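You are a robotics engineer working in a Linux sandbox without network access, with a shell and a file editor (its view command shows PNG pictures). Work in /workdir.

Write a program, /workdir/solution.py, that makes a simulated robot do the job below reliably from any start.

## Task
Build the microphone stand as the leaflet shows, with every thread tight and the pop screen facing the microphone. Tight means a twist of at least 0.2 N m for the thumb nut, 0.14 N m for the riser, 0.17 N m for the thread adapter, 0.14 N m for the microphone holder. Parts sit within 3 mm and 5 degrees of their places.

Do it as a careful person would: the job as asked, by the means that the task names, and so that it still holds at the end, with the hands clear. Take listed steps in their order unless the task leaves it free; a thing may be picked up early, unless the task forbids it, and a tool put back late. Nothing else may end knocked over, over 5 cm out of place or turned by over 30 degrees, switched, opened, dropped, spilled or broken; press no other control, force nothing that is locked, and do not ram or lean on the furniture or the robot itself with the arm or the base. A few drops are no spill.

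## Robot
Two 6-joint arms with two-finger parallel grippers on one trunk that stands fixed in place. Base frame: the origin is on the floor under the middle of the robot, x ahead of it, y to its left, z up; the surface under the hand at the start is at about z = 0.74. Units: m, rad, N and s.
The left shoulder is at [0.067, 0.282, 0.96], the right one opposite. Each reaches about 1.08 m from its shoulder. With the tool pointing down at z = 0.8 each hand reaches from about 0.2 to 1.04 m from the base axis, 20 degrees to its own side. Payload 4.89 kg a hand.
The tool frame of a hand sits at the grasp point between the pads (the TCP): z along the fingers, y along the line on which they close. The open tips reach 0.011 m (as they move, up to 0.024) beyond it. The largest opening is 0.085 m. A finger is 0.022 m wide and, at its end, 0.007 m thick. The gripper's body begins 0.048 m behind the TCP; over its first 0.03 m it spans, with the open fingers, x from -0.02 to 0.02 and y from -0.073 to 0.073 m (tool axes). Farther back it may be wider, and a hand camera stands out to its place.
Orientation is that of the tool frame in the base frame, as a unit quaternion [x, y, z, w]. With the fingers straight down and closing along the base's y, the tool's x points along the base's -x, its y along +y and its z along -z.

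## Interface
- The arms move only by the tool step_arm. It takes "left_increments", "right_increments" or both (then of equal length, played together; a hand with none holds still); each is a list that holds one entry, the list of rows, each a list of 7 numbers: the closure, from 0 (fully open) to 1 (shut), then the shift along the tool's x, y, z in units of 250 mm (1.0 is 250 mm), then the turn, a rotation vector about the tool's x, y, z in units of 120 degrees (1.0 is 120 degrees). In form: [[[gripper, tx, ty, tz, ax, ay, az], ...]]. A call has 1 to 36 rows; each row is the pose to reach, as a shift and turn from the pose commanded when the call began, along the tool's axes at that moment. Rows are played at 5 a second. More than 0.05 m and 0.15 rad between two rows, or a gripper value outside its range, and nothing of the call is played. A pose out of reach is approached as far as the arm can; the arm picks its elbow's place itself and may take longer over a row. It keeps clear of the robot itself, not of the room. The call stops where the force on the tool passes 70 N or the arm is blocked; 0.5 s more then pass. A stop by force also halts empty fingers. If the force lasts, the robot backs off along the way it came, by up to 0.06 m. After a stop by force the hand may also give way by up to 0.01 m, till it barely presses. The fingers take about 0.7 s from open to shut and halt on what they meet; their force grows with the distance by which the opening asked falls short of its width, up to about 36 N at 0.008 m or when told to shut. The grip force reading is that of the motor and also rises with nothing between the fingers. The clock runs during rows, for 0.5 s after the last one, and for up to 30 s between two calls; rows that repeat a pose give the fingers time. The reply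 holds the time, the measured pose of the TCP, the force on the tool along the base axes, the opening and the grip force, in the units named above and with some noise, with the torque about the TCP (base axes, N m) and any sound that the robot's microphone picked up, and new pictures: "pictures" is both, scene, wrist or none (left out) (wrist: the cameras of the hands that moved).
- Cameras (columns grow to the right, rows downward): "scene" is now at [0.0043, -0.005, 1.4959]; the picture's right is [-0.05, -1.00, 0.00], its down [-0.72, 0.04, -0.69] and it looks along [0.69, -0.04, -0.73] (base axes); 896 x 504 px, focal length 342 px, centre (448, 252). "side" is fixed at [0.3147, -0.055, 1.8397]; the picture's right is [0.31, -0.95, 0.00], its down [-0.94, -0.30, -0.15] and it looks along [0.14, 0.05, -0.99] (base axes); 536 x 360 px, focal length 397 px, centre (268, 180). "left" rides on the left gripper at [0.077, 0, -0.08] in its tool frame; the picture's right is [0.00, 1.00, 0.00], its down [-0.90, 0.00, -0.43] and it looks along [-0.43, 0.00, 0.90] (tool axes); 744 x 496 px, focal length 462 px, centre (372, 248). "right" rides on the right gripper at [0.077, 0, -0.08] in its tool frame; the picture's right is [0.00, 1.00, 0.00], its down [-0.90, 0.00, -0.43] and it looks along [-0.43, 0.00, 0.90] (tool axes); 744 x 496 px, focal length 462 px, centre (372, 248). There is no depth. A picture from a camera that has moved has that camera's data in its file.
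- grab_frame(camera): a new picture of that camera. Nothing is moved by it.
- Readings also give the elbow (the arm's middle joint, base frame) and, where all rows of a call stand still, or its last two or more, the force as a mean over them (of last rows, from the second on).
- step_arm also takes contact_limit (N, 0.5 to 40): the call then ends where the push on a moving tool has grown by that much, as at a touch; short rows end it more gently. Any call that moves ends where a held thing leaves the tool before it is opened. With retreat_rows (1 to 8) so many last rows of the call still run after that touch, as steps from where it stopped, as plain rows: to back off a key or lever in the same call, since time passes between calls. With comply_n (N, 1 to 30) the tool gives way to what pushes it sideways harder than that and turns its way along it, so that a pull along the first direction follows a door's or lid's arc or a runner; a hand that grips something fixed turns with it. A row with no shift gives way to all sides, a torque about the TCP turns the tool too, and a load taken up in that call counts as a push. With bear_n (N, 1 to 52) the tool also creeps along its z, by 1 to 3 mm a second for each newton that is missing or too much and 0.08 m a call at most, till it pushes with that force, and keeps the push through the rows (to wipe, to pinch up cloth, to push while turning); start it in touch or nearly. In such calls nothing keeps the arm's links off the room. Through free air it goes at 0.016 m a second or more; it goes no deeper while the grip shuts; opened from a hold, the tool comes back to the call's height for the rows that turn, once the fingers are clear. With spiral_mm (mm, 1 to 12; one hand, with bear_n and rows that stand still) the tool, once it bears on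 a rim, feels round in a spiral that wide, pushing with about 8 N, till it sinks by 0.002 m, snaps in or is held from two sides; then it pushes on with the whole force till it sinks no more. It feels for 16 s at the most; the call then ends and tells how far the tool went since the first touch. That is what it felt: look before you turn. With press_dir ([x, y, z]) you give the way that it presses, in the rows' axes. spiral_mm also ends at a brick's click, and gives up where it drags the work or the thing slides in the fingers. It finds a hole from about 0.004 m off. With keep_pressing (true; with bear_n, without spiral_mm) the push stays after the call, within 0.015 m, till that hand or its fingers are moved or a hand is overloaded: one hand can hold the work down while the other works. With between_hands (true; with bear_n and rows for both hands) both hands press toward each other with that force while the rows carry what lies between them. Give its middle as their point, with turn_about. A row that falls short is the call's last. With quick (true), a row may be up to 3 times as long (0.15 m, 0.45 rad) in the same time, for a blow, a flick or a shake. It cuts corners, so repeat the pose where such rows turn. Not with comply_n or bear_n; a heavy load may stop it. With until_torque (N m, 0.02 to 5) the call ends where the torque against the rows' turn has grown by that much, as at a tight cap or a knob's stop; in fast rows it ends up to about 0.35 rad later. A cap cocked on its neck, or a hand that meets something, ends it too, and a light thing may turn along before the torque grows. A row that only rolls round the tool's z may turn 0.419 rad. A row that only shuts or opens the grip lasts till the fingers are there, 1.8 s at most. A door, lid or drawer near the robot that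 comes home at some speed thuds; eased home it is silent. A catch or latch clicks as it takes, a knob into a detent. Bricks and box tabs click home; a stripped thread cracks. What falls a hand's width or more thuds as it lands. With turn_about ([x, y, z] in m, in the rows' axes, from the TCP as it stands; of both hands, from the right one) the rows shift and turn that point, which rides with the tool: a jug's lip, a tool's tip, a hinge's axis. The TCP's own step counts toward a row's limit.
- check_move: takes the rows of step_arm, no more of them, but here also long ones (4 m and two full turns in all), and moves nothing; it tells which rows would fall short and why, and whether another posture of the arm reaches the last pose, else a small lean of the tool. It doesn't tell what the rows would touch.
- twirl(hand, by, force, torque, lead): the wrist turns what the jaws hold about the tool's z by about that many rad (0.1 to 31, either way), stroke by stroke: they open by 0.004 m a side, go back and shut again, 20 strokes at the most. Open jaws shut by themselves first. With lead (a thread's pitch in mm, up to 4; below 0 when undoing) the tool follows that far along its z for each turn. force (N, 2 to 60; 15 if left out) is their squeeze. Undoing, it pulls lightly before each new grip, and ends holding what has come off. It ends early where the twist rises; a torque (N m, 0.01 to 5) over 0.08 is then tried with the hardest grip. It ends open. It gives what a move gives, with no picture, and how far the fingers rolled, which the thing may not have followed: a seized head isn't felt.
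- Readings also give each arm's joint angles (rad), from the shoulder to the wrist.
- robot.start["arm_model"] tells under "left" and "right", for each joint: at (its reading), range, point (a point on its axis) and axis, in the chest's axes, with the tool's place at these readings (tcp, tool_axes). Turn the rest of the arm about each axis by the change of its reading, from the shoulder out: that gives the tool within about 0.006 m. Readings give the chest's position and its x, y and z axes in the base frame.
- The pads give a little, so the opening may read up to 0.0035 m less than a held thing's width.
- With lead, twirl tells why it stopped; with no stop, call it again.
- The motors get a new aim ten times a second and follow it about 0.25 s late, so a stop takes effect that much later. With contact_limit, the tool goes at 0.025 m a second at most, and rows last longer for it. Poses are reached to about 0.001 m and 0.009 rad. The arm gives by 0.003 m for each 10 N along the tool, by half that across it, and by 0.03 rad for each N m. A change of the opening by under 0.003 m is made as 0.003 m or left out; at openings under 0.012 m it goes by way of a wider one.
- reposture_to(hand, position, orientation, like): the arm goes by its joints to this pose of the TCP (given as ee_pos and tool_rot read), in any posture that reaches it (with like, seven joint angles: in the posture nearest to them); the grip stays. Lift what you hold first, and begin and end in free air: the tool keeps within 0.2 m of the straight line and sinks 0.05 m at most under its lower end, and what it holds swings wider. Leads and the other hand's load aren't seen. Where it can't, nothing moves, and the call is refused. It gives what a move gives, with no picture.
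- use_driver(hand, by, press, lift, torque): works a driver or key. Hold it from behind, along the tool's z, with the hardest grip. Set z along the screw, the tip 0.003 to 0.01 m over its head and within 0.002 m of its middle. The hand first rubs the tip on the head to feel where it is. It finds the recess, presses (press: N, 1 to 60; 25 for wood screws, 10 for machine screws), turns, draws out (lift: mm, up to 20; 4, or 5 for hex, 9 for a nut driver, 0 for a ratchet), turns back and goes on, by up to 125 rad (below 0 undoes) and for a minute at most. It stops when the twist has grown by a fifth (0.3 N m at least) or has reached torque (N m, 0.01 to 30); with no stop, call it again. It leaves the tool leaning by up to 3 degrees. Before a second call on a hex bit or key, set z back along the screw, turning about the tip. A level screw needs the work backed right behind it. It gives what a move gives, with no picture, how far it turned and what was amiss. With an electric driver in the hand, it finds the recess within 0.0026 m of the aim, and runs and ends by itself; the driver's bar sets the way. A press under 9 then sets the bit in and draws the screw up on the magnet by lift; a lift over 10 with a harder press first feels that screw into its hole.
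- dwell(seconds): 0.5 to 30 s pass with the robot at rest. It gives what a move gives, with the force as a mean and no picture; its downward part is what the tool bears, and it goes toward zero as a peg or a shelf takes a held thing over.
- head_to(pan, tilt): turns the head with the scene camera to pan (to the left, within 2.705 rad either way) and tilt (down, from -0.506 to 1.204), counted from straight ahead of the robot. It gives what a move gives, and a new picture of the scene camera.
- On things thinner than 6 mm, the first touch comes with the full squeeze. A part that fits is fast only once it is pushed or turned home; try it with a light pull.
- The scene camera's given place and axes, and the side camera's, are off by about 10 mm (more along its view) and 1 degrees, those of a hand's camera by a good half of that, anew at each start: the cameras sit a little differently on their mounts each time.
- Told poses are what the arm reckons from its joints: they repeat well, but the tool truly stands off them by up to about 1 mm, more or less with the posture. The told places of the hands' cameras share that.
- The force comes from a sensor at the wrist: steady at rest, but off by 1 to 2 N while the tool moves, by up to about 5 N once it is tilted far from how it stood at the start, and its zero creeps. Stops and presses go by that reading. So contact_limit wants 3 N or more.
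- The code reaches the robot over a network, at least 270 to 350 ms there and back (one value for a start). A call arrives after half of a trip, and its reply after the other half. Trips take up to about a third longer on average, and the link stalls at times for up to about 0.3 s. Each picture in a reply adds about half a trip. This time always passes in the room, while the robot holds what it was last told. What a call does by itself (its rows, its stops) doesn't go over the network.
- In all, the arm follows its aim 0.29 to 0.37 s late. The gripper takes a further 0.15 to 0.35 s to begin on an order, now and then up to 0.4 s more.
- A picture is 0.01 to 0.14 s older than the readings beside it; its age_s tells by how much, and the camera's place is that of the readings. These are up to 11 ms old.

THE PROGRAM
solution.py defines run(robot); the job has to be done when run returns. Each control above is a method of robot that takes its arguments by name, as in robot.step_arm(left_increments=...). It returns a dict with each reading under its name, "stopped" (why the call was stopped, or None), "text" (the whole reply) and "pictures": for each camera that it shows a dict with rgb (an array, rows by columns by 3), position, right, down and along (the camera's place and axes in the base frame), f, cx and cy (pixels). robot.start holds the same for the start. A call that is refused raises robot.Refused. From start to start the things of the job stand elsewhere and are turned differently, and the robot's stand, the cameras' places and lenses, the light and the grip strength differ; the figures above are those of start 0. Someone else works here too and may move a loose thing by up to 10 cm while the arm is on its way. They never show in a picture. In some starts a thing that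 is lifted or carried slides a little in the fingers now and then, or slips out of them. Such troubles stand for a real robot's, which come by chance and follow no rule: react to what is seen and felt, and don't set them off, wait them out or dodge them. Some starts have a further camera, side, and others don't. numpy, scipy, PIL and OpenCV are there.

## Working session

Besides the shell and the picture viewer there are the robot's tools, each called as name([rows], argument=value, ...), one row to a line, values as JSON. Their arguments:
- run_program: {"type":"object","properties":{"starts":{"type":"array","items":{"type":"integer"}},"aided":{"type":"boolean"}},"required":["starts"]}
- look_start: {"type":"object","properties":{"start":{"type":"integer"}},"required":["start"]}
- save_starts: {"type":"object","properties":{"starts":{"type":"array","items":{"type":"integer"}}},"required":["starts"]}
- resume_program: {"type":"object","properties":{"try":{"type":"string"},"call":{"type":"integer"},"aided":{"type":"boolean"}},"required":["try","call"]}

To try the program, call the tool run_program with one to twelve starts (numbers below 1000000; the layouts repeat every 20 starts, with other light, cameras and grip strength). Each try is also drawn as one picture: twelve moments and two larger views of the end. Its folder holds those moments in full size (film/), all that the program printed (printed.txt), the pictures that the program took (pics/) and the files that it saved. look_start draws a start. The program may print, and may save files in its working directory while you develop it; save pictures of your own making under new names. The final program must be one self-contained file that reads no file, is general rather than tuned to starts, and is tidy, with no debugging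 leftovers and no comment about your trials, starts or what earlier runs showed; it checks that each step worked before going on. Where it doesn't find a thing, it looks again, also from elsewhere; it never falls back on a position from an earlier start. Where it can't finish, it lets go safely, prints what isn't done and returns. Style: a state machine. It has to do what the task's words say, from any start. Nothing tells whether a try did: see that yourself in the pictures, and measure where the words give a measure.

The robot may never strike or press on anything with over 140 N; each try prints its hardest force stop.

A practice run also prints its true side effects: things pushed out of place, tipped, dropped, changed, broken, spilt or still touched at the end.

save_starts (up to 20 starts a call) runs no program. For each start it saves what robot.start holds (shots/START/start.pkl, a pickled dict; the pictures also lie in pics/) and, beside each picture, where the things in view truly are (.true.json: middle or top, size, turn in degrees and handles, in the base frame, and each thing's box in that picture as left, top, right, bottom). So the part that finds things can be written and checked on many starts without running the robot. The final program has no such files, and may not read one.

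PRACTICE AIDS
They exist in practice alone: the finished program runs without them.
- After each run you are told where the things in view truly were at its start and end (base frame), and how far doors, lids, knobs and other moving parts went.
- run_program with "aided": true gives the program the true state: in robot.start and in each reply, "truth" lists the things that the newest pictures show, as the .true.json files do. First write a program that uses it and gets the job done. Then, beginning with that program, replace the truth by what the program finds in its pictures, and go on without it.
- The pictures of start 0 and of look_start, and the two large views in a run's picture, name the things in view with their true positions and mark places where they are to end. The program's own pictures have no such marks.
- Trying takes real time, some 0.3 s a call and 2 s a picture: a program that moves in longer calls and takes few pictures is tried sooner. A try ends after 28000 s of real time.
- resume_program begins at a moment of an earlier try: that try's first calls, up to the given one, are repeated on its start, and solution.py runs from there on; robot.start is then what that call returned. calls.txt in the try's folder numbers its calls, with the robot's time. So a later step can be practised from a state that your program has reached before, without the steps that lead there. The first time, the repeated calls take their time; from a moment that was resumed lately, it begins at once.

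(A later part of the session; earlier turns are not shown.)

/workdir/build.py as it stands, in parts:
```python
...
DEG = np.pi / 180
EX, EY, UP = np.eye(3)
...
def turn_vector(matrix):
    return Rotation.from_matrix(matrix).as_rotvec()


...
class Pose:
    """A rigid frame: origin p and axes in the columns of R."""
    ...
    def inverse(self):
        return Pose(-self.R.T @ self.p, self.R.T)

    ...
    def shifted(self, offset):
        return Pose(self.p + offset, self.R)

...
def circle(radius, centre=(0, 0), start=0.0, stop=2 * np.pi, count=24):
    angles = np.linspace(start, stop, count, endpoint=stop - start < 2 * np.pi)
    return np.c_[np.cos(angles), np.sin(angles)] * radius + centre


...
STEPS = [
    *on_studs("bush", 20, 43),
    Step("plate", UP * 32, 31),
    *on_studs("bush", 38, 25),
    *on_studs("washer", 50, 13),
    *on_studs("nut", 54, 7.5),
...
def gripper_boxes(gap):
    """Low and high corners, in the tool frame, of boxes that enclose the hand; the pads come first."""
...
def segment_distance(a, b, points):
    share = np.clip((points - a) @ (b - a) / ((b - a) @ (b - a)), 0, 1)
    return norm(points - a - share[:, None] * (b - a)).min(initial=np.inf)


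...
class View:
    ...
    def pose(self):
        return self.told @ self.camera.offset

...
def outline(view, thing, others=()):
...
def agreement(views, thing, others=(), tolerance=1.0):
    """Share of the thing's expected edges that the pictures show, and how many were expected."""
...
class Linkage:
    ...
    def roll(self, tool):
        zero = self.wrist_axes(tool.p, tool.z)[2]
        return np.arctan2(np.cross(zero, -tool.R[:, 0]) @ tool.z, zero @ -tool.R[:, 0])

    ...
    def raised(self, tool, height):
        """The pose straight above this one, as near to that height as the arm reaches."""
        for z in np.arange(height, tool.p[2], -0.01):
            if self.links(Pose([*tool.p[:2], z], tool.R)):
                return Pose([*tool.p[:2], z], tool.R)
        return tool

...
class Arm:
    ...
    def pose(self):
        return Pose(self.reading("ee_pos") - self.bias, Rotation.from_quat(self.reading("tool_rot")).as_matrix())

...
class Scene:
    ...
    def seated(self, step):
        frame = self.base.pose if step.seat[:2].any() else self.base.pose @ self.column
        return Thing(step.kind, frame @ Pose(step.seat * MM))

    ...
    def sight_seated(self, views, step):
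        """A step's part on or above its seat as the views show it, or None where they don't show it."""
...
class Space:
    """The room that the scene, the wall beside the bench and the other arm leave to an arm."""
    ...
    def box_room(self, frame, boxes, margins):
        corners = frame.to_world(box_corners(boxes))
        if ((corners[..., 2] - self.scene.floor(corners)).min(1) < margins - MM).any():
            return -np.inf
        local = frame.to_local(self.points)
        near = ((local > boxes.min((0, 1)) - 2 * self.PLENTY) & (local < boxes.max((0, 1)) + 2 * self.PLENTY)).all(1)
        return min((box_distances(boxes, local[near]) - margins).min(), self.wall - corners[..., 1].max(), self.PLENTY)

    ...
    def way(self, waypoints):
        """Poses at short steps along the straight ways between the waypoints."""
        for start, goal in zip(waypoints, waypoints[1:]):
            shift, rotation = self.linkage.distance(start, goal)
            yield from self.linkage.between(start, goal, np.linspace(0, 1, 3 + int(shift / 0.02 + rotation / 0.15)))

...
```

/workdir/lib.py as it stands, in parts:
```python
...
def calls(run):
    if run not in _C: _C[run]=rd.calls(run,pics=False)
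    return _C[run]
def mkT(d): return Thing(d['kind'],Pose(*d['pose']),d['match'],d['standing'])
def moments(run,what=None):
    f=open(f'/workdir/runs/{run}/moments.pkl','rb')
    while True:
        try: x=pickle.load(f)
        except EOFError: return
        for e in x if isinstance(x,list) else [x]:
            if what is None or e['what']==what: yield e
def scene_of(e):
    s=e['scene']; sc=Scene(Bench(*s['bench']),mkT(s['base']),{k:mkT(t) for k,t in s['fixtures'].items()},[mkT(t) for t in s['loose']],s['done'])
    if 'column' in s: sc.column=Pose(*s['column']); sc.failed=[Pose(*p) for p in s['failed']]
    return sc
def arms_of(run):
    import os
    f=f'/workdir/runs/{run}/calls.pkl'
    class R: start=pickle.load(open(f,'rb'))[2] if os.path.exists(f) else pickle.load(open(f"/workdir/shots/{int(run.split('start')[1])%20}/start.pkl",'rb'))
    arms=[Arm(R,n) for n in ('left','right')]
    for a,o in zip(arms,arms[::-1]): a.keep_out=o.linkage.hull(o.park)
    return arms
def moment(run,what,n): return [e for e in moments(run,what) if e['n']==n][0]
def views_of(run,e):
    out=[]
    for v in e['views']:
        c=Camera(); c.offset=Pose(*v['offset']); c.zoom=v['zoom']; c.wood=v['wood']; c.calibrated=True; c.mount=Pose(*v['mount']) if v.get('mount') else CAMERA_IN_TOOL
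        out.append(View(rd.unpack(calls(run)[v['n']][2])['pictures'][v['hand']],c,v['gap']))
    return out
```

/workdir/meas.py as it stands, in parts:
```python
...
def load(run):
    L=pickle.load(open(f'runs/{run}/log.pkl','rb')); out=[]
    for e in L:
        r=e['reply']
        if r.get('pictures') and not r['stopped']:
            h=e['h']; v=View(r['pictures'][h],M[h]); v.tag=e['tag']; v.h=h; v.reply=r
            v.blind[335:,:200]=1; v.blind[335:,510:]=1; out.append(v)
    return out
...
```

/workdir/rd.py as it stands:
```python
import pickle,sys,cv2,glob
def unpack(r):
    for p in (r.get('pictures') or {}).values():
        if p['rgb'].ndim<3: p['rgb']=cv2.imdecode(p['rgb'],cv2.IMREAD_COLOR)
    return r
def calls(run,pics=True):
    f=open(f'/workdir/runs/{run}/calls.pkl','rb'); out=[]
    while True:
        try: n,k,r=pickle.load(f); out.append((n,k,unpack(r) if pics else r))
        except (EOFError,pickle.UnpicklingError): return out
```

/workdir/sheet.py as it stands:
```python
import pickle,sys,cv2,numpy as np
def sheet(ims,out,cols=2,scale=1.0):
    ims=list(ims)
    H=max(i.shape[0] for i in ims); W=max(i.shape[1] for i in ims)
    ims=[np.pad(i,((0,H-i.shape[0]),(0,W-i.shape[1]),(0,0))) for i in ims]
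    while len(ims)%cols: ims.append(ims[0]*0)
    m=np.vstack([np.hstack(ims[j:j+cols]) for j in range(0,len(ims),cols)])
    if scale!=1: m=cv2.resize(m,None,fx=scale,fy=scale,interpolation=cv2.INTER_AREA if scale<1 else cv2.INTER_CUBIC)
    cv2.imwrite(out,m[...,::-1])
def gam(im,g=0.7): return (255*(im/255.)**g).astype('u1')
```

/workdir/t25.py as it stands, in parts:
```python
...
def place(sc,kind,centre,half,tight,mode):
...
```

```bash
cd /workdir && cat > t51.py <<'E'
from lib import *
def explain(space,tool,gap,load=None):
    links=space.linkage.links(tool)
    if links is None: return 'unreachable'
    return f"roll {space.linkage.roll(tool):.2f} hand {space.box_room(tool,gripper_boxes(gap),space.MARGINS)*1e3:.0f} links {[round((segment_distance(a,b,space.high)-r)*1e3) for a,b,r in links]} low {min(min(a[2],b[2])-r for a,b,r in links):.3f} wall {space.wall-max(max(a[1],b[1])+r for a,b,r in links):.2f}"
if __name__=='__main__':
    run='035_start1022'; e=moment(run,'set_down',188); sc=scene_of(e); arms=arms_of(run); arm=arms[1]
    aim=Pose(*e['aim']); load=mkT(e['load']); place=Pose(*e['grip']['place']); sp=Space(sc,arm)
    goal=(place@load.pose.inverse()).shifted(UP*.03)
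    print(aim.p*1e3,aim.z,goal.p*1e3,goal.z)
    for h in np.arange(.8,1.25,.05):
        print(round(h,2),explain(sp,arm.linkage.raised(aim,h),e['gap']),'|',explain(sp,arm.linkage.raised(goal,h),e['gap']))
    for h in (.86,.95):
        for p in sp.way([arm.linkage.raised(aim,h),arm.linkage.raised(goal,h)]): print(h,p.p*1e3,explain(sp,p,e['gap']))
E
OMP_NUM_THREADS=1 python3 t51.py; awk '/12:nut/{f=1} f' runs/035_start1022/log.txt | head -1; grep -n -B12 "#182 t1027" runs/035_start1022/log.txt | cut -c1-220; grep -n survey runs/035_start1022/log.txt | cut -c1-330
```

```text
[635.61 374.18 802.52] [-0.03  0.35 -0.93] [452.96  -8.26 803.31] [ 0.24  0.24 -0.94]
0.8 unreachable | roll -0.24 hand 12 links [178, 233, 189, 213, 376, 402] low 0.894 wall 0.58
0.85 unreachable | roll -0.24 hand 12 links [214, 271, 220, 242, 377, 403] low 0.894 wall 0.58
0.9 unreachable | roll -0.24 hand 12 links [255, 275, 258, 278, 382, 407] low 0.894 wall 0.58
0.95 unreachable | roll -0.24 hand 12 links [262, 262, 293, 314, 389, 412] low 0.894 wall 0.58
1.0 unreachable | roll -0.24 hand 12 links [253, 256, 291, 339, 394, 416] low 0.894 wall 0.58
1.05 unreachable | roll -0.24 hand 12 links [246, 256, 289, 369, 398, 419] low 0.894 wall 0.58
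1.1 unreachable | roll -0.24 hand 12 links [245, 263, 290, 402, 402, 422] low 0.894 wall 0.58
1.15 unreachable | roll -0.24 hand 12 links [251, 277, 299, 414, 404, 424] low 0.894 wall 0.58
1.2 unreachable | roll -0.24 hand 12 links [264, 292, 313, 425, 404, 424] low 0.894 wall 0.58
0.86 [635.61 374.18 802.52] unreachable
0.86 [629.31 360.99 804.5 ] roll -0.85 hand 12 links [261, 224, 154, 163, 239, 255] low 0.894 wall 0.23
0.86 [623.01 347.8  806.48] roll -0.83 hand 12 links [252, 222, 152, 162, 232, 249] low 0.894 wall 0.25
0.86 [616.72 334.61 808.46] roll -0.81 hand 12 links [244, 221, 150, 160, 230, 247] low 0.894 wall 0.26
0.86 [610.42 321.43 810.45] roll -0.78 hand 12 links [237, 220, 150, 160, 230, 248] low 0.894 wall 0.27
0.86 [604.12 308.24 812.43] roll -0.76 hand 12 links [230, 221, 151, 160, 233, 251] low 0.894 wall 0.28
0.86 [597.82 295.05 814.41] roll -0.74 hand 12 links [223, 218, 153, 162, 237, 255] low 0.894 wall 0.30
0.86 [591.52 281.86 816.39] roll -0.72 hand 12 links [218, 216, 157, 164, 243, 260] low 0.894 wall 0.31
0.86 [585.22 268.68 818.37] roll -0.70 hand 12 links [213, 214, 159, 165, 249, 266] low 0.894 wall 0.32
0.86 [578.93 255.49 820.36] roll -0.68 hand 12 links [209, 213, 159, 164, 256, 273] low 0.894 wall 0.34
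0.86 [572.63 242.3  822.34] roll -0.65 hand 12 links [205, 212, 160, 165, 263, 281] low 0.894 wall 0.35
0.86 [566.33 229.11 824.32] roll -0.63 hand 12 links [202, 213, 162, 166, 271, 288] low 0.894 wall 0.36
0.86 [560.03 215.93 826.3 ] roll -0.61 hand 12 links [200, 214, 164, 168, 279, 296] low 0.894 wall 0.37
0.86 [553.73 202.74 828.29] roll -0.59 hand 12 links [199, 215, 166, 171, 287, 304] low 0.894 wall 0.39
0.86 [547.43 189.55 830.27] roll -0.57 hand 12 links [198, 218, 170, 174, 296, 312] low 0.894 wall 0.40
0.86 [541.13 176.37 832.25] roll -0.54 hand 12 links [198, 221, 169, 179, 304, 321] low 0.894 wall 0.41
0.86 [534.84 163.18 834.23] roll -0.52 hand 12 links [195, 224, 170, 184, 313, 329] low 0.894 wall 0.42
0.86 [528.54 149.99 836.21] roll -0.50 hand 12 links [192, 227, 172, 190, 322, 338] low 0.894 wall 0.43
0.86 [522.24 136.8  838.2 ] roll -0.48 hand 12 links [190, 230, 174, 196, 331, 347] low 0.894 wall 0.45
0.86 [515.94 123.62 840.18] roll -0.46 hand 12 links [189, 233, 178, 204, 340, 356] low 0.894 wall 0.46
0.86 [509.64 110.43 842.16] roll -0.43 hand 12 links [189, 237, 183, 212, 349, 365] low 0.894 wall 0.47
0.86 [503.34  97.24 844.14] roll -0.41 hand 12 links [190, 240, 189, 221, 358, 375] low 0.894 wall 0.48
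0.86 [497.04  84.05 846.12] roll -0.39 hand 12 links [191, 244, 196, 227, 361, 384] low 0.894 wall 0.50
0.86 [490.75  70.87 848.11] roll -0.37 hand 12 links [194, 248, 202, 229, 363, 390] low 0.894 wall 0.51
0.86 [484.45  57.68 850.09] roll -0.35 hand 12 links [197, 252, 204, 231, 365, 392] low 0.894 wall 0.52
0.86 [478.15  44.49 852.07] roll -0.32 hand 12 links [201, 257, 207, 233, 367, 394] low 0.894 wall 0.53
0.86 [471.85  31.3  854.05] roll -0.30 hand 12 links [205, 261, 211, 236, 370, 396] low 0.894 wall 0.55
0.86 [465.55  18.12 856.04] roll -0.28 hand 12 links [210, 267, 216, 240, 373, 399] low 0.894 wall 0.56
0.86 [459.25   4.93 858.02] roll -0.26 hand 12 links [216, 273, 221, 244, 375, 401] low 0.894 wall 0.57
0.86 [452.96  -8.26 860.  ] roll -0.24 hand 12 links [222, 280, 228, 249, 378, 403] low 0.894 wall 0.58
0.95 [635.61 374.18 802.52] unreachable
0.95 [629.52 361.43 807.43] roll -0.85 hand 12 links [263, 227, 157, 166, 239, 255] low 0.894 wall 0.23
0.95 [623.43 348.68 812.35] roll -0.83 hand 12 links [256, 227, 157, 168, 232, 249] low 0.894 wall 0.25
0.95 [617.35 335.93 817.27] roll -0.81 hand 12 links [250, 228, 159, 169, 229, 247] low 0.894 wall 0.26
0.95 [611.26 323.18 822.18] roll -0.79 hand 12 links [245, 229, 162, 171, 230, 248] low 0.894 wall 0.27
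0.95 [605.17 310.44 827.1 ] roll -0.77 hand 12 links [240, 229, 166, 174, 234, 251] low 0.894 wall 0.28
0.95 [599.08 297.69 832.01] roll -0.75 hand 12 links [236, 226, 171, 179, 239, 256] low 0.894 wall 0.30
0.95 [592.99 284.94 836.93] roll -0.72 hand 12 links [233, 224, 177, 184, 245, 262] low 0.894 wall 0.31
0.95 [586.9  272.19 841.85] roll -0.70 hand 12 links [231, 222, 183, 189, 252, 269] low 0.894 wall 0.32
0.95 [580.81 259.45 846.76] roll -0.68 hand 12 links [224, 219, 186, 191, 260, 277] low 0.894 wall 0.33
0.95 [574.73 246.7  851.68] roll -0.66 hand 12 links [218, 216, 190, 194, 269, 286] low 0.894 wall 0.34
0.95 [568.64 233.95 856.59] roll -0.64 hand 12 links [213, 213, 192, 198, 278, 295] low 0.894 wall 0.36
0.95 [562.55 221.2  861.51] roll -0.62 hand 12 links [208, 211, 190, 203, 288, 304] low 0.894 wall 0.37
0.95 [556.46 208.45 866.43] roll -0.60 hand 12 links [205, 209, 188, 208, 297, 314] low 0.894 wall 0.38
0.95 [550.37 195.71 871.34] roll -0.58 hand 12 links [202, 208, 188, 214, 307, 324] low 0.894 wall 0.39
0.95 [544.28 182.96 876.26] roll -0.55 hand 12 links [200, 207, 189, 220, 318, 334] low 0.894 wall 0.40
0.95 [538.2  170.21 881.17] roll -0.53 hand 12 links [199, 206, 190, 227, 329, 345] low 0.894 wall 0.42
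0.95 [532.11 157.46 886.09] roll -0.51 hand 12 links [200, 206, 193, 228, 340, 356] low 0.894 wall 0.43
0.95 [526.02 144.72 891.01] roll -0.49 hand 12 links [200, 206, 197, 231, 351, 367] low 0.894 wall 0.44
0.95 [519.93 131.97 895.92] roll -0.47 hand 12 links [201, 207, 201, 235, 354, 378] low 0.894 wall 0.45
0.95 [513.84 119.22 900.84] roll -0.45 hand 12 links [202, 208, 206, 239, 356, 384] low 0.894 wall 0.46
0.95 [507.75 106.47 905.76] roll -0.43 hand 12 links [205, 210, 212, 244, 359, 386] low 0.894 wall 0.48
0.95 [501.66  93.72 910.67] roll -0.41 hand 12 links [209, 213, 218, 249, 361, 389] low 0.894 wall 0.49
0.95 [495.58  80.98 915.59] roll -0.39 hand 12 links [213, 217, 225, 256, 364, 391] low 0.894 wall 0.50
0.95 [489.49  68.23 920.5 ] roll -0.36 hand 12 links [218, 221, 233, 262, 368, 394] low 0.894 wall 0.51
0.95 [483.4   55.48 925.42] roll -0.34 hand 12 links [224, 226, 242, 269, 371, 397] low 0.894 wall 0.52
0.95 [477.31  42.73 930.34] roll -0.32 hand 12 links [230, 232, 251, 277, 374, 400] low 0.894 wall 0.54
0.95 [471.22  29.99 935.25] roll -0.30 hand 12 links [238, 239, 261, 285, 378, 404] low 0.894 wall 0.55
0.95 [465.13  17.24 940.17] roll -0.28 hand 12 links [245, 246, 271, 294, 382, 407] low 0.894 wall 0.56
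0.95 [459.04   4.49 945.08] roll -0.26 hand 12 links [253, 253, 282, 304, 386, 410] low 0.894 wall 0.57
0.95 [452.96  -8.26 950.  ] roll -0.24 hand 12 links [262, 262, 293, 314, 389, 412] low 0.894 wall 0.58
#182 t1027 PICK r 12:nut 
179-   load [-0.  0. -0.] tilt [ 0. -0. -0.] m 0.81  at [ 0.4  0.  29.1] 
180-   feel False [0.2 0.  0.1] [0.1 0.5 0. ] gap 27
181-   feel True [0.1 0.  7.7] [ 0.5 -0.6  1.1] gap 27
182-   screw [ 5.1  3.1 -0.7] [0.  3.8 1.6] [-0.16, -0.04, 0.01] 
183-   held True 0.0 [0.78, 1.09, -4.31]
184-#176 t850 TIGHTEN l 11:nut 
185-   twirl (16.232, False) [ 0.1  0.2 -3.2] gap 41 fingers rolled: 16.232 | strokes: 6
186-   twirl (15.708, False) [-0.1 -0.2 -2.1] gap 40 fingers rolled: 15.708 | strokes: 6
187-   twirl (3.159, True) [ 0.4  0.1 -0.5] gap 40 fingers rolled: 3.159 | strokes: 4 | stopped: the twist at the wrist rose to the torque asked for
188-#180 t1015 VERIFY l 11:nut 
189-   base True  [-0.1  0.3  0.3] 0.02 m 0.89
190-   seated [ 0.  -0.   0.3] m 0.8 tone 0.85 col [-0.2  0.3]
191:#182 t1027 PICK r 12:nut 
6:   survey 0.62,-0.29 3 new ris:90@0.548,-0.225/82 col:S0@0.526,-0.292/80 ada:S0@0.699,-0.348/86 hol:S0@0.662,-0.245/84 mic:S0@0.601,-0.290/75 win:S0@0.576,-0.375/93 pop:0@0.705,-0.256/85 | gone  | missing {'bush': 6, 'plate': 1, 'washer': 3, 'nut': 3}
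9:   survey 0.61,0.23 3 new bus:37@0.504,0.367/88 bus:S0@0.549,0.158/85 bus:S0@0.509,0.135/85 bus:S0@0.619,0.135/84 bus:S0@0.608,0.297/84 bus:S0@0.553,0.329/83 pla:5@0.700,0.204/78 was:S0@0.509,0.255/81 was:S0@0.564,0.255/81 was:S0@0.619,0.255/80 nut:S0@0.702,0.389/89 nut:S0@0.579,0.390/88 nut:89@0.635,0.374/85 | gone  | missing
97:   survey 0.48,0.03 3 new  | gone  | missing {}
```

View /workdir/runs/035_start1022/film.png

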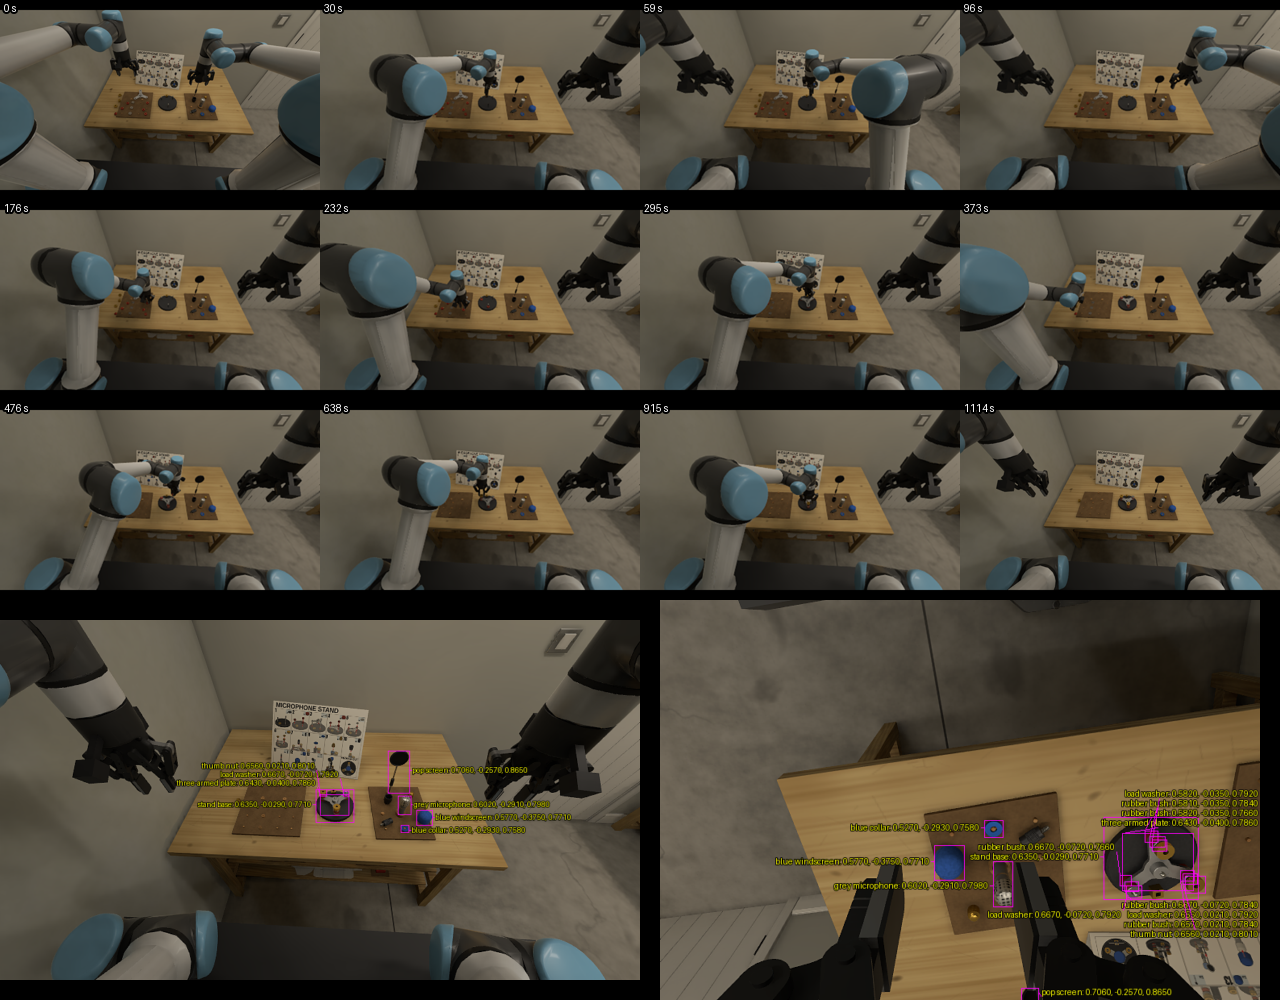

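```bash
cd /workdir && cat > t52.py <<'E'
from t51 import *
run='035_start121'; arms=arms_of(run)
es=[e for e in moments(run,'choose') if e['n']>=425][:5]
for e in es:
    sc=scene_of(e); arm=arms[e['hand']=='right']; aim=Pose(*e['aim']); sp=Space(sc,arm)
    print(e['n'],e['hand'],aim.p*1e3,aim.z,explain(sp,aim,e['gap']))
C=calls(run)
for n in range(425,441):
    r=C[n][2]; print(n,C[n][0],[k for k in C[n][1] if 'incr' in k],np.array(r['left_ee_pos'])*1e3,np.array(r['right_ee_pos'])*1e3,r['stopped'])
print(sc.bench)
ims=[]
for e in list(moments(run,'sight_seated'))[-4:]:
    sc=scene_of(e); V=views_of(run,e); seen=sc.sight_seated(V,STEPS[-1]); seat=sc.seated(STEPS[-1])
    print(e['n'],len(V),(seen.pose.p-seat.pose.p)*1e3,turn_vector(seat.pose.R.T@seen.pose.R)/DEG,agreement(V,seen,sc.things))
    im=gam(V[-1].rgb).copy()
    for p in outline(V[-1],seen,sc.things).pixels: cv2.circle(im,(int(round(p[0])),int(round(p[1]))),1,(0,255,0),-1)
    ims.append(im[::-1,::-1])
sheet(ims,'v.png')
E
OMP_NUM_THREADS=1 python3 t52.py
```

```text
426 right [ 532.19 -531.26 1039.87] [-0. -0. -1.] roll -1.26 hand 12 links [510, 533, 530, 560, 450, 459] low 0.894 wall 0.79
430 left [ 526.71  177.35 1039.64] [ 0.   -0.01 -1.  ] roll 0.41 hand 12 links [307, 352, 390, 466, 404, 425] low 0.894 wall 0.09
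433 right [ 863.25 -129.82 1039.82] [-0. -0. -1.] unreachable
434 right [ 863.25 -129.82 1039.82] [-0. -0. -1.] unreachable
435 right [ 863.25 -129.82 1039.82] [-0. -0. -1.] unreachable
425 step_arm ['right_increments'] [ 300.9  319.7 1201.4] [ 535.8 -405.1 1038.7] None
426 step_arm ['right_increments'] [ 300.9  319.8 1201.4] [ 532.4 -531.6 1039.9] None
427 step_arm ['right_increments'] [ 300.9  319.7 1201.4] [ 299.9 -321.2 1199.8] None
428 step_arm ['left_increments'] [ 645.5   46.9 1039.5] [ 300.  -321.3 1199.7] None
429 step_arm ['left_increments'] [ 544.    52.9 1038.8] [ 300.  -321.2 1199.7] None
430 step_arm ['left_increments'] [ 527.   177.4 1039.5] [ 300.  -321.2 1199.7] None
431 step_arm ['left_increments'] [ 301.2  320.3 1200.7] [ 300.  -321.2 1199.7] None
432 step_arm ['right_increments'] [ 301.3  320.1 1200.6] [ 863.4 -130.3 1040.1] None
433 step_arm ['right_increments'] [ 301.3  320.2 1200.6] [ 863.4 -130.4 1040.2] None
434 step_arm ['right_increments'] [ 301.3  320.2 1200.6] [ 863.4 -130.4 1040.2] None
435 step_arm ['right_increments'] [ 301.3  320.2 1200.6] [ 863.4 -130.4 1040.2] None
436 step_arm ['right_increments'] [ 301.3  320.2 1200.6] [ 863.4 -130.4 1040.2] None
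437 step_arm ['right_increments'] [ 301.3  320.2 1200.6] [ 863.4 -130.4 1040.2] None
438 step_arm ['right_increments'] [ 301.3  320.2 1200.6] [ 863.4 -130.4 1040.2] None
439 step_arm ['right_increments'] [ 301.3  320.2 1200.6] [ 863.4 -130.4 1040.2] None
440 step_arm ['right_increments'] [ 301.3  320.2 1200.6] [ 863.4 -130.4 1040.2] None
Bench(height=np.float64(0.7396787930122418), low=array([ 0.45, -0.62]), high=array([1.22, 0.57]))
362 1 [-0.04 -0.02  0.28] [-1.11 -2.04  0.09] (np.float64(0.6554075351019172), np.float64(231.50000373318812))
375 1 [-0.3  -0.37  1.95] [ 2.16 -0.07  0.15] (np.float64(0.7009972071179406), np.float64(248.09476035318653))
376 2 [-0.55  0.37  3.82] [1.62 0.03 0.68] (np.float64(0.4790543005417279), np.float64(465.7703139866071))
377 2 [-0.3   0.55  4.89] [ 1.57 -0.    0.65] (np.float64(0.4976345127419117), np.float64(487.6463851758417))
```

View /workdir/v.png

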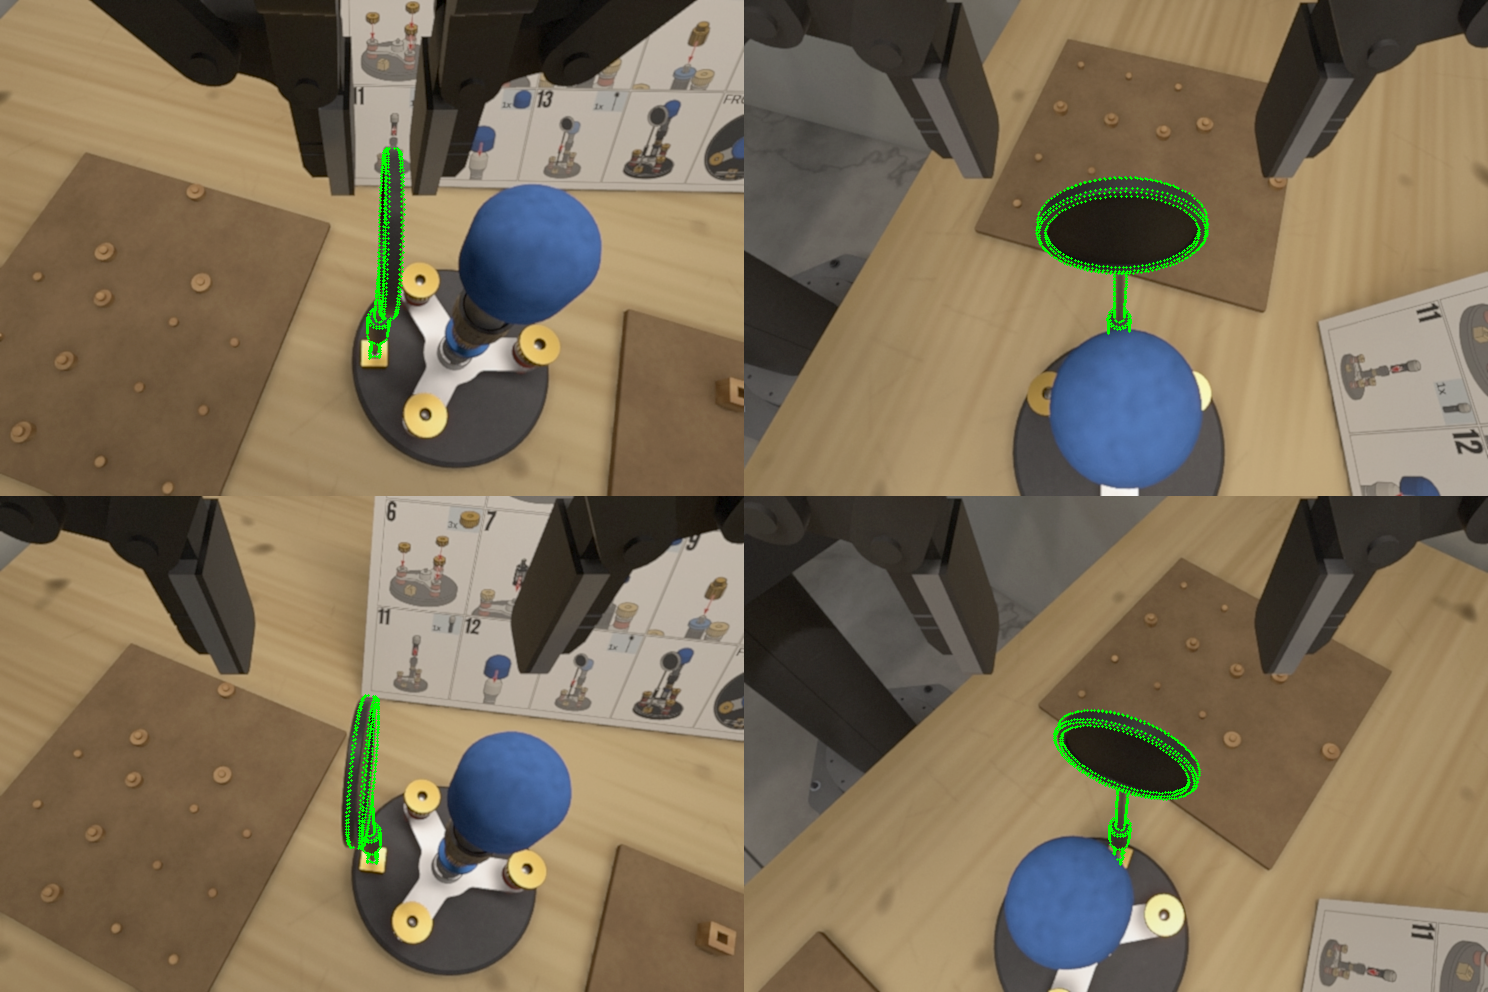

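```bash
cd /workdir && ls && wc -l src/*.py && cat src/e_arms.py
```

```text
__pycache__
a.txt
an1.py
an10.py
an11.py
an12.py
an13.py
an14.py
an15.py
an16.py
an17.py
an18.py
an19.py
an2.py
an20.py
an3.py
an4.py
an5.py
an6.py
an7.py
an8.py
an9.py
b.txt
both.sh
build.py
c.txt
cal
cams.npy
cmp9.py
data.py
dbg1.py
dbg2.py
dbg3.py
dbg4.py
det.txt
dev_log.py
dev_mom.py
dev_rec.py
dev_res.py
e1.py
e2.py
e3.py
e4.py
e5.py
e6.py
e7.py
e8.py
ed.py
exp2.py
exp3.py
exp4.py
exp_1.py
exp_2.py
exp_3.py
exp_4.py
exp_5.py
exp_6.py
exp_a.py
exp_base.py
final_v7.py
grab.py
lib.py
lint.py
m0.pkl
meas.py
mk.sh
mont.py
mounts.pkl
new
new.pkl
o1.txt
o2.txt
old.pkl
oldA.pkl
oldB.pkl
p.out
pics
plan.txt
prof.py
rd.py
replay.py
runs
sheet.py
shots
solution.py
src
src_v1
src_v2
src_v3
src_v4
src_v5
src_v6
src_v7
start0
t1.py
t10.py
t11.py
t12.py
t13.py
t14.py
t15.py
t16.py
t17.py
t18.py
t19.py
t2.py
t20.py
t21.py
t22.py
t23.py
t24.py
t25.py
t26.py
t27.py
t28.py
t3.py
t30.py
t31.py
t32.py
t33.py
t34.py
t35.py
t36.py
t37.py
t38.py
t39.py
t4.py
t40.py
t41.py
t42.py
t43.py
t44.py
t45.py
t46.py
t47.py
t48.py
t49.py
t5.py
t50.py
t51.py
t52.py
t6.py
t7.py
t8.py
t9.py
t_cal.py
t_det.py
t_kin.py
t_plan.py
told.npy
truth.py
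v
v.png
v1.py
v177.png
v2.py
v23.png
   293 src/a_geometry.py
   168 src/b_parts.py
    60 src/b_tool.py
   244 src/c_vision.py
   161 src/d_finding.py
   259 src/d_parts.py
   251 src/e_arms.py
   642 src/f_plans.py
   498 src/g_job.py
  2576 total

# ------------------------------------------------------------------------------------------------
# The arms
# ------------------------------------------------------------------------------------------------

ROLL_LIMIT = 2.85
ROW_TURN = 0.13
FIRST_TURN = 2.9  # by which a thread is started before the fingers let go of it
TWIST = 15 * DEG  # to either side, by which a ring is eased over the tip of a stud
TWIST_DEPTH = 8 * MM


class Trouble(Exception):
    """A move or a step didn't go as planned."""


class Linkage:
    """Where an arm's links are for a pose of its tool, with the elbow up and the wrist above the hand."""

    def __init__(self, model, chest, side):
        points = np.array(model["point"]) + chest
        self.side, self.shoulder = side, points[0]
        across = np.array(model["axis"][1])
        self.upper = norm(np.cross(points[3] - points[1], across))
        self.fore = norm(np.cross(points[4] - points[3], across))
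        self.offset = abs((points[5] - points[0]) @ across)
        self.wrist = norm(points[5] - points[4])
        self.neck = abs((points[6] - points[5]) @ model["axis"][5])
        self.hand = abs((np.array(model["tcp"]) + chest - points[5]) @ model["axis"][6])

    def wrist_axes(self, position, pointing):
        """The wrist's centre, the elbow's axis and the direction from which the hand's roll is counted."""
        centre = position - pointing * self.hand
        out = centre - self.shoulder
        azimuth = heading(out) + self.side * np.arcsin(self.offset / max(norm(out[:2]), self.offset))
        across = level(azimuth + np.pi / 2)
        return centre, across, unit(np.cross(pointing, across))

    def roll(self, tool):
        zero = self.wrist_axes(tool.p, tool.z)[2]
        return np.arctan2(np.cross(zero, -tool.R[:, 0]) @ tool.z, zero @ -tool.R[:, 0])

    def tool(self, position, pointing, roll):
        x = -turn(pointing * roll) @ self.wrist_axes(position, pointing)[2]
        return Pose(position, np.c_[x, np.cross(pointing, x), pointing])

    def links(self, tool):
        """The arm as capsules (end, end, radius) from the hand up, or None where it can't take the pose."""
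        centre, across, zero = self.wrist_axes(tool.p, tool.z)
        outward = across * self.side
        second = centre - zero * self.neck
        first = second + outward * self.wrist
        line = first - self.shoulder - outward * (self.wrist - self.offset)
        span = norm(line)
        if not 0.24 < span < 0.992 * (self.upper + self.fore) or abs(tool.z @ across) > 0.9:
            return None
        along = (span ** 2 + self.upper ** 2 - self.fore ** 2) / (2 * span)
        bend = np.cross(unit(line), across) * np.sqrt(self.upper ** 2 - along ** 2)
        elbow = self.shoulder + unit(line) * along + bend
        return [(tool.p - tool.z * 0.18, centre - tool.z * 0.025, 0.052),
                (centre, second - zero * 0.025, 0.052),
                (second, first + outward * 0.04, 0.056),
                (first, elbow, 0.054),
                (elbow + outward * 0.01, elbow - outward * 0.16, 0.068),
                (elbow - outward * self.offset, self.shoulder - outward * self.offset, 0.066)]

    def raised(self, tool, height):
        """The pose straight above this one, as near to that height as the arm reaches."""
        for z in np.arange(height, tool.p[2], -0.01):
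            if self.links(Pose([*tool.p[:2], z], tool.R)):
                return Pose([*tool.p[:2], z], tool.R)
        return tool

    def hull(self, tool):
        """Points on the surface of the arm and of its open hand."""
        ways = unit(np.array([way for way in product((-1.0, 0, 1), repeat=3) if any(way)]))
        rings = [centre + ways * radius for a, b, radius in self.links(tool)
                 for centre in np.linspace(a, b, 2 + int(norm(b - a) / 0.06))]
        return np.concatenate(rings + [tool.to_world(box_corners(gripper_boxes(FULL_OPENING)).reshape(-1, 3))])

    def between(self, start, goal, shares):
        """Poses on the straight way from start to goal, rolling the way that the wrist allows."""
        rolls = self.roll(start), self.roll(goal)
        return [self.tool(start.p + (goal.p - start.p) * s, unit(start.z + (goal.z - start.z) * s),
                          rolls[0] + (rolls[1] - rolls[0]) * s) for s in shares]

    def distance(self, start, goal):
        """The shift and the turn on the way from start to goal."""
        poses = self.between(start, goal, np.linspace(0, 1, 5))
        return norm(goal.p - start.p), sum(angle_from(a, b) for a, b in zip(poses, poses[1:]))

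    def paced(self, start, goal, pace):
        """Poses from start to goal, eased at both ends, and at most pace and one row's turn apart."""
        shares = np.linspace(0, 1, 25)
        poses = self.between(start, goal, shares)
        progress = np.cumsum([0] + [max(norm(b.p - a.p) / pace, angle_from(a, b) / ROW_TURN)
                                    for a, b in zip(poses, poses[1:])])
        count = int(np.ceil(1.3 * progress[-1])) + (norm(goal.p - start.p) > 2 * MM or angle_from(start, goal) > 0.01)
        time = np.arange(1, count + 1) / max(count, 1)
        eased = time - 0.3 * np.sin(2 * np.pi * time) / (2 * np.pi)
        return self.between(start, goal, np.interp(eased * progress[-1], progress, shares))


class Arm:
    """One arm with its gripper and camera."""

    ROWS_PER_CALL = 34

    def __init__(self, robot, name):
        self.robot, self.name = robot, name
        side = 1 if name == "left" else -1
        self.linkage = Linkage(robot.start["arm_model"][name], np.array(robot.start["chest position"]), side)
        self.park = self.linkage.tool(np.array([0.3, 0.32 * side, 1.2]), -UP, 0.0)
        self.keep_out = np.zeros((0, 3))  # the other arm in its park
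        self.camera = Camera()
        self.reply = robot.start
        self.bias = np.zeros(3)  # of the position read, from the one that goes with the pictures
        self.aim = self.pose
        self.opening = self.gap
        self.load = None  # the part held, in the tool frame
        self.part = None  # how it is held

    def reading(self, name):
        return self.reply[f"{self.name}_{name}"]

    @property
    def pose(self):
        return Pose(self.reading("ee_pos") - self.bias, Rotation.from_quat(self.reading("tool_rot")).as_matrix())

    @property
    def gap(self):
        return self.reading("finger_gap")

    def holds(self):
        """Whether the fingers, told to close, have halted on the part."""
        return self.opening + MM < self.gap and -4.5 < self.gap / MM - self.part.width < 2

    def call(self, control, **arguments):
        try:
            self.reply = getattr(self.robot, control)(**arguments)
        except self.robot.Refused as refusal:
            raise Trouble(f"the {self.name} arm refused a move: {refusal}") from refusal
        return self.reply["stopped"]

    def play(self, poses, pictures="none", **options):
        """Plays one call of rows; returns why it was stopped, if it was."""
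        closure = float(np.clip(1 - self.opening / FULL_OPENING, 0, 1))
        steps = [self.aim.inverse() @ pose for pose in poses]
        rows = [[closure, *(step.p / 0.25).tolist(), *(turn_vector(step.R) / (120 * DEG)).tolist()] for step in steps]
        stopped = self.call("step_arm", pictures=pictures, **{f"{self.name}_increments": [rows]}, **options)
        self.aim = self.pose if stopped else poses[-1]
        if self.load and not self.holds():
            raise Trouble(f"the {self.load.kind} has slipped out of the fingers")
        return stopped

    def follow(self, waypoints, pace, repeats, picture=False, **options):
        """Plays eased straight moves whose longest step is pace; returns why they were stopped, if they were."""
        legs = zip([self.aim, *waypoints], waypoints)
        rows = [pose for start, goal in legs for pose in self.linkage.paced(start, goal, pace)]
        rows += [waypoints[-1]] * repeats
        stopped = None
        while rows and not stopped:
            turns = np.cumsum([angle_from(a, b) for a, b in zip([self.aim] + rows, rows)])
            count = min(self.ROWS_PER_CALL, int(np.searchsorted(turns, 2.9)))
            batch, rows = rows[:count], rows[count:]
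            stopped = self.play(batch, "wrist" if picture and not rows else "none", **options)
        return stopped

    def travel(self, *waypoints, pace=0.044, picture=False):
        """Moves through free air."""
        stopped = self.follow(waypoints, pace, 2 if picture else 1, picture)
        if stopped:
            raise Trouble(f"the {self.name} arm was stopped: {stopped}")
        shift, angle = norm(self.pose.p - self.aim.p), angle_from(self.aim, self.pose)
        if shift > 2.5 * MM or angle > 0.015:
            self.aim = self.pose
            if shift > 15 * MM or angle > 0.06:
                raise Trouble(f"the {self.name} arm fell short of its goal")

    def feel(self, *waypoints, limit=5.0, pace=4 * MM):
        """Moves slowly; returns whether it stopped at a touch."""
        return bool(self.follow(waypoints, pace, 1, contact_limit=limit))

    def trim(self):
        """Takes the aim to lie halfway between the reckoned pose and the one read, since each is a little off."""
        self.aim = self.linkage.between(self.aim, self.pose, [0.5])[0]

    def touch_down(self):
        """Rests the finger tips lightly on the floor just below them, or they would ride over a flat part."""
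        if self.feel(self.aim.shifted(-UP * 4 * MM), limit=4, pace=1.5 * MM):
            self.play([self.aim.shifted(-UP * 0.7 * MM)] * 2)

    def grip(self, opening):
        self.opening = float(np.clip(opening, 0, FULL_OPENING))
        self.play([self.aim] * 3)

    def squeeze(self):
        self.grip((self.part.width - self.part.squeeze) * MM)

    def release(self, play):
        """Lets go of the load, opening this much wider than it is."""
        self.load = None
        self.grip(self.part.width * MM + play)

    def rub(self, poses, force):
        """Plays level rows while bearing down with this force."""
        self.play(poses, bear_n=max(force + self.reading("force")[2], 1.0), press_dir=(-self.aim.R[2]).tolist())
        self.aim = Pose([*self.aim.p[:2], self.pose.p[2]], self.aim.R)

    def seek(self, radius):
        """Bears down lightly and circles, so that the foot of the load can sink into a hole nearby."""
        start, foot = self.aim, (self.aim @ self.load.pose).p
        rows = [start.turned(turn(UP * 0.05 * np.sin(5 * np.pi * s)), foot).shifted(level(8 * np.pi * s) * radius * s)
                for s in np.linspace(0, 1, 33)]
        self.rub(rows + [start] * 2, 2.0)

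    def twist_down(self, start):
        """Sinks slowly from this pose, turning the load to and fro so that its hole can't catch on a stud's tip."""
        axis, angles = (start @ self.load.pose).p, np.tile([1, 2, 1, 0, -1, -2, -1, 0], 2) * TWIST / 2
        depths = np.linspace(0, TWIST_DEPTH, len(angles))
        rows = [start.turned(turn(UP * angle), axis).shifted(-UP * depth) for angle, depth in zip(angles, depths)]
        self.play(self.linkage.paced(self.aim, start, 3 * MM) + rows, contact_limit=12)

    def screw(self, axis, angle):
        """Turns the hand clockwise about an upright axis, bearing on it lightly and following a thread."""
        start = self.aim.shifted(-UP * 0.5 * MM)
        angles = np.r_[np.linspace(0, angle, int(angle / 0.12) + 2), angle]
        lead = -UP * self.part.pitch * MM / (2 * np.pi)
        self.play([start.turned(turn(-UP * a), axis).shifted(lead * a) for a in angles], until_torque=0.1)

    def is_held_down(self):
        """Tries a light pull."""
        start, height = self.aim, self.pose.p[2]
        self.play([start.shifted(UP * 2 * MM)] * 3)
        rise = self.pose.p[2] - height
        self.play([start])
        return rise < 0.8 * MM

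    def twirl(self):
        """Screws on, stroke by stroke; returns how far the fingers rolled and whether the torque was reached."""
        stopped = self.call("twirl", hand=self.name, by=20.0, lead=self.part.pitch, torque=self.part.torque)
        self.aim, self.opening = self.pose, self.gap
        return self.reply["fingers rolled"], "torque asked" in (stopped or "")

    def view(self):
        """The picture that came with the last move, or else a new one; the hand must be at rest in free air."""
        if self.name not in (self.reply.get("pictures") or {}):
            self.play([self.aim] * 2, "wrist")
        view = View(self.reply["pictures"][self.name], self.camera, self.gap)
        self.bias, self.aim = self.reading("ee_pos") - view.tool.p, view.tool
        return view
```

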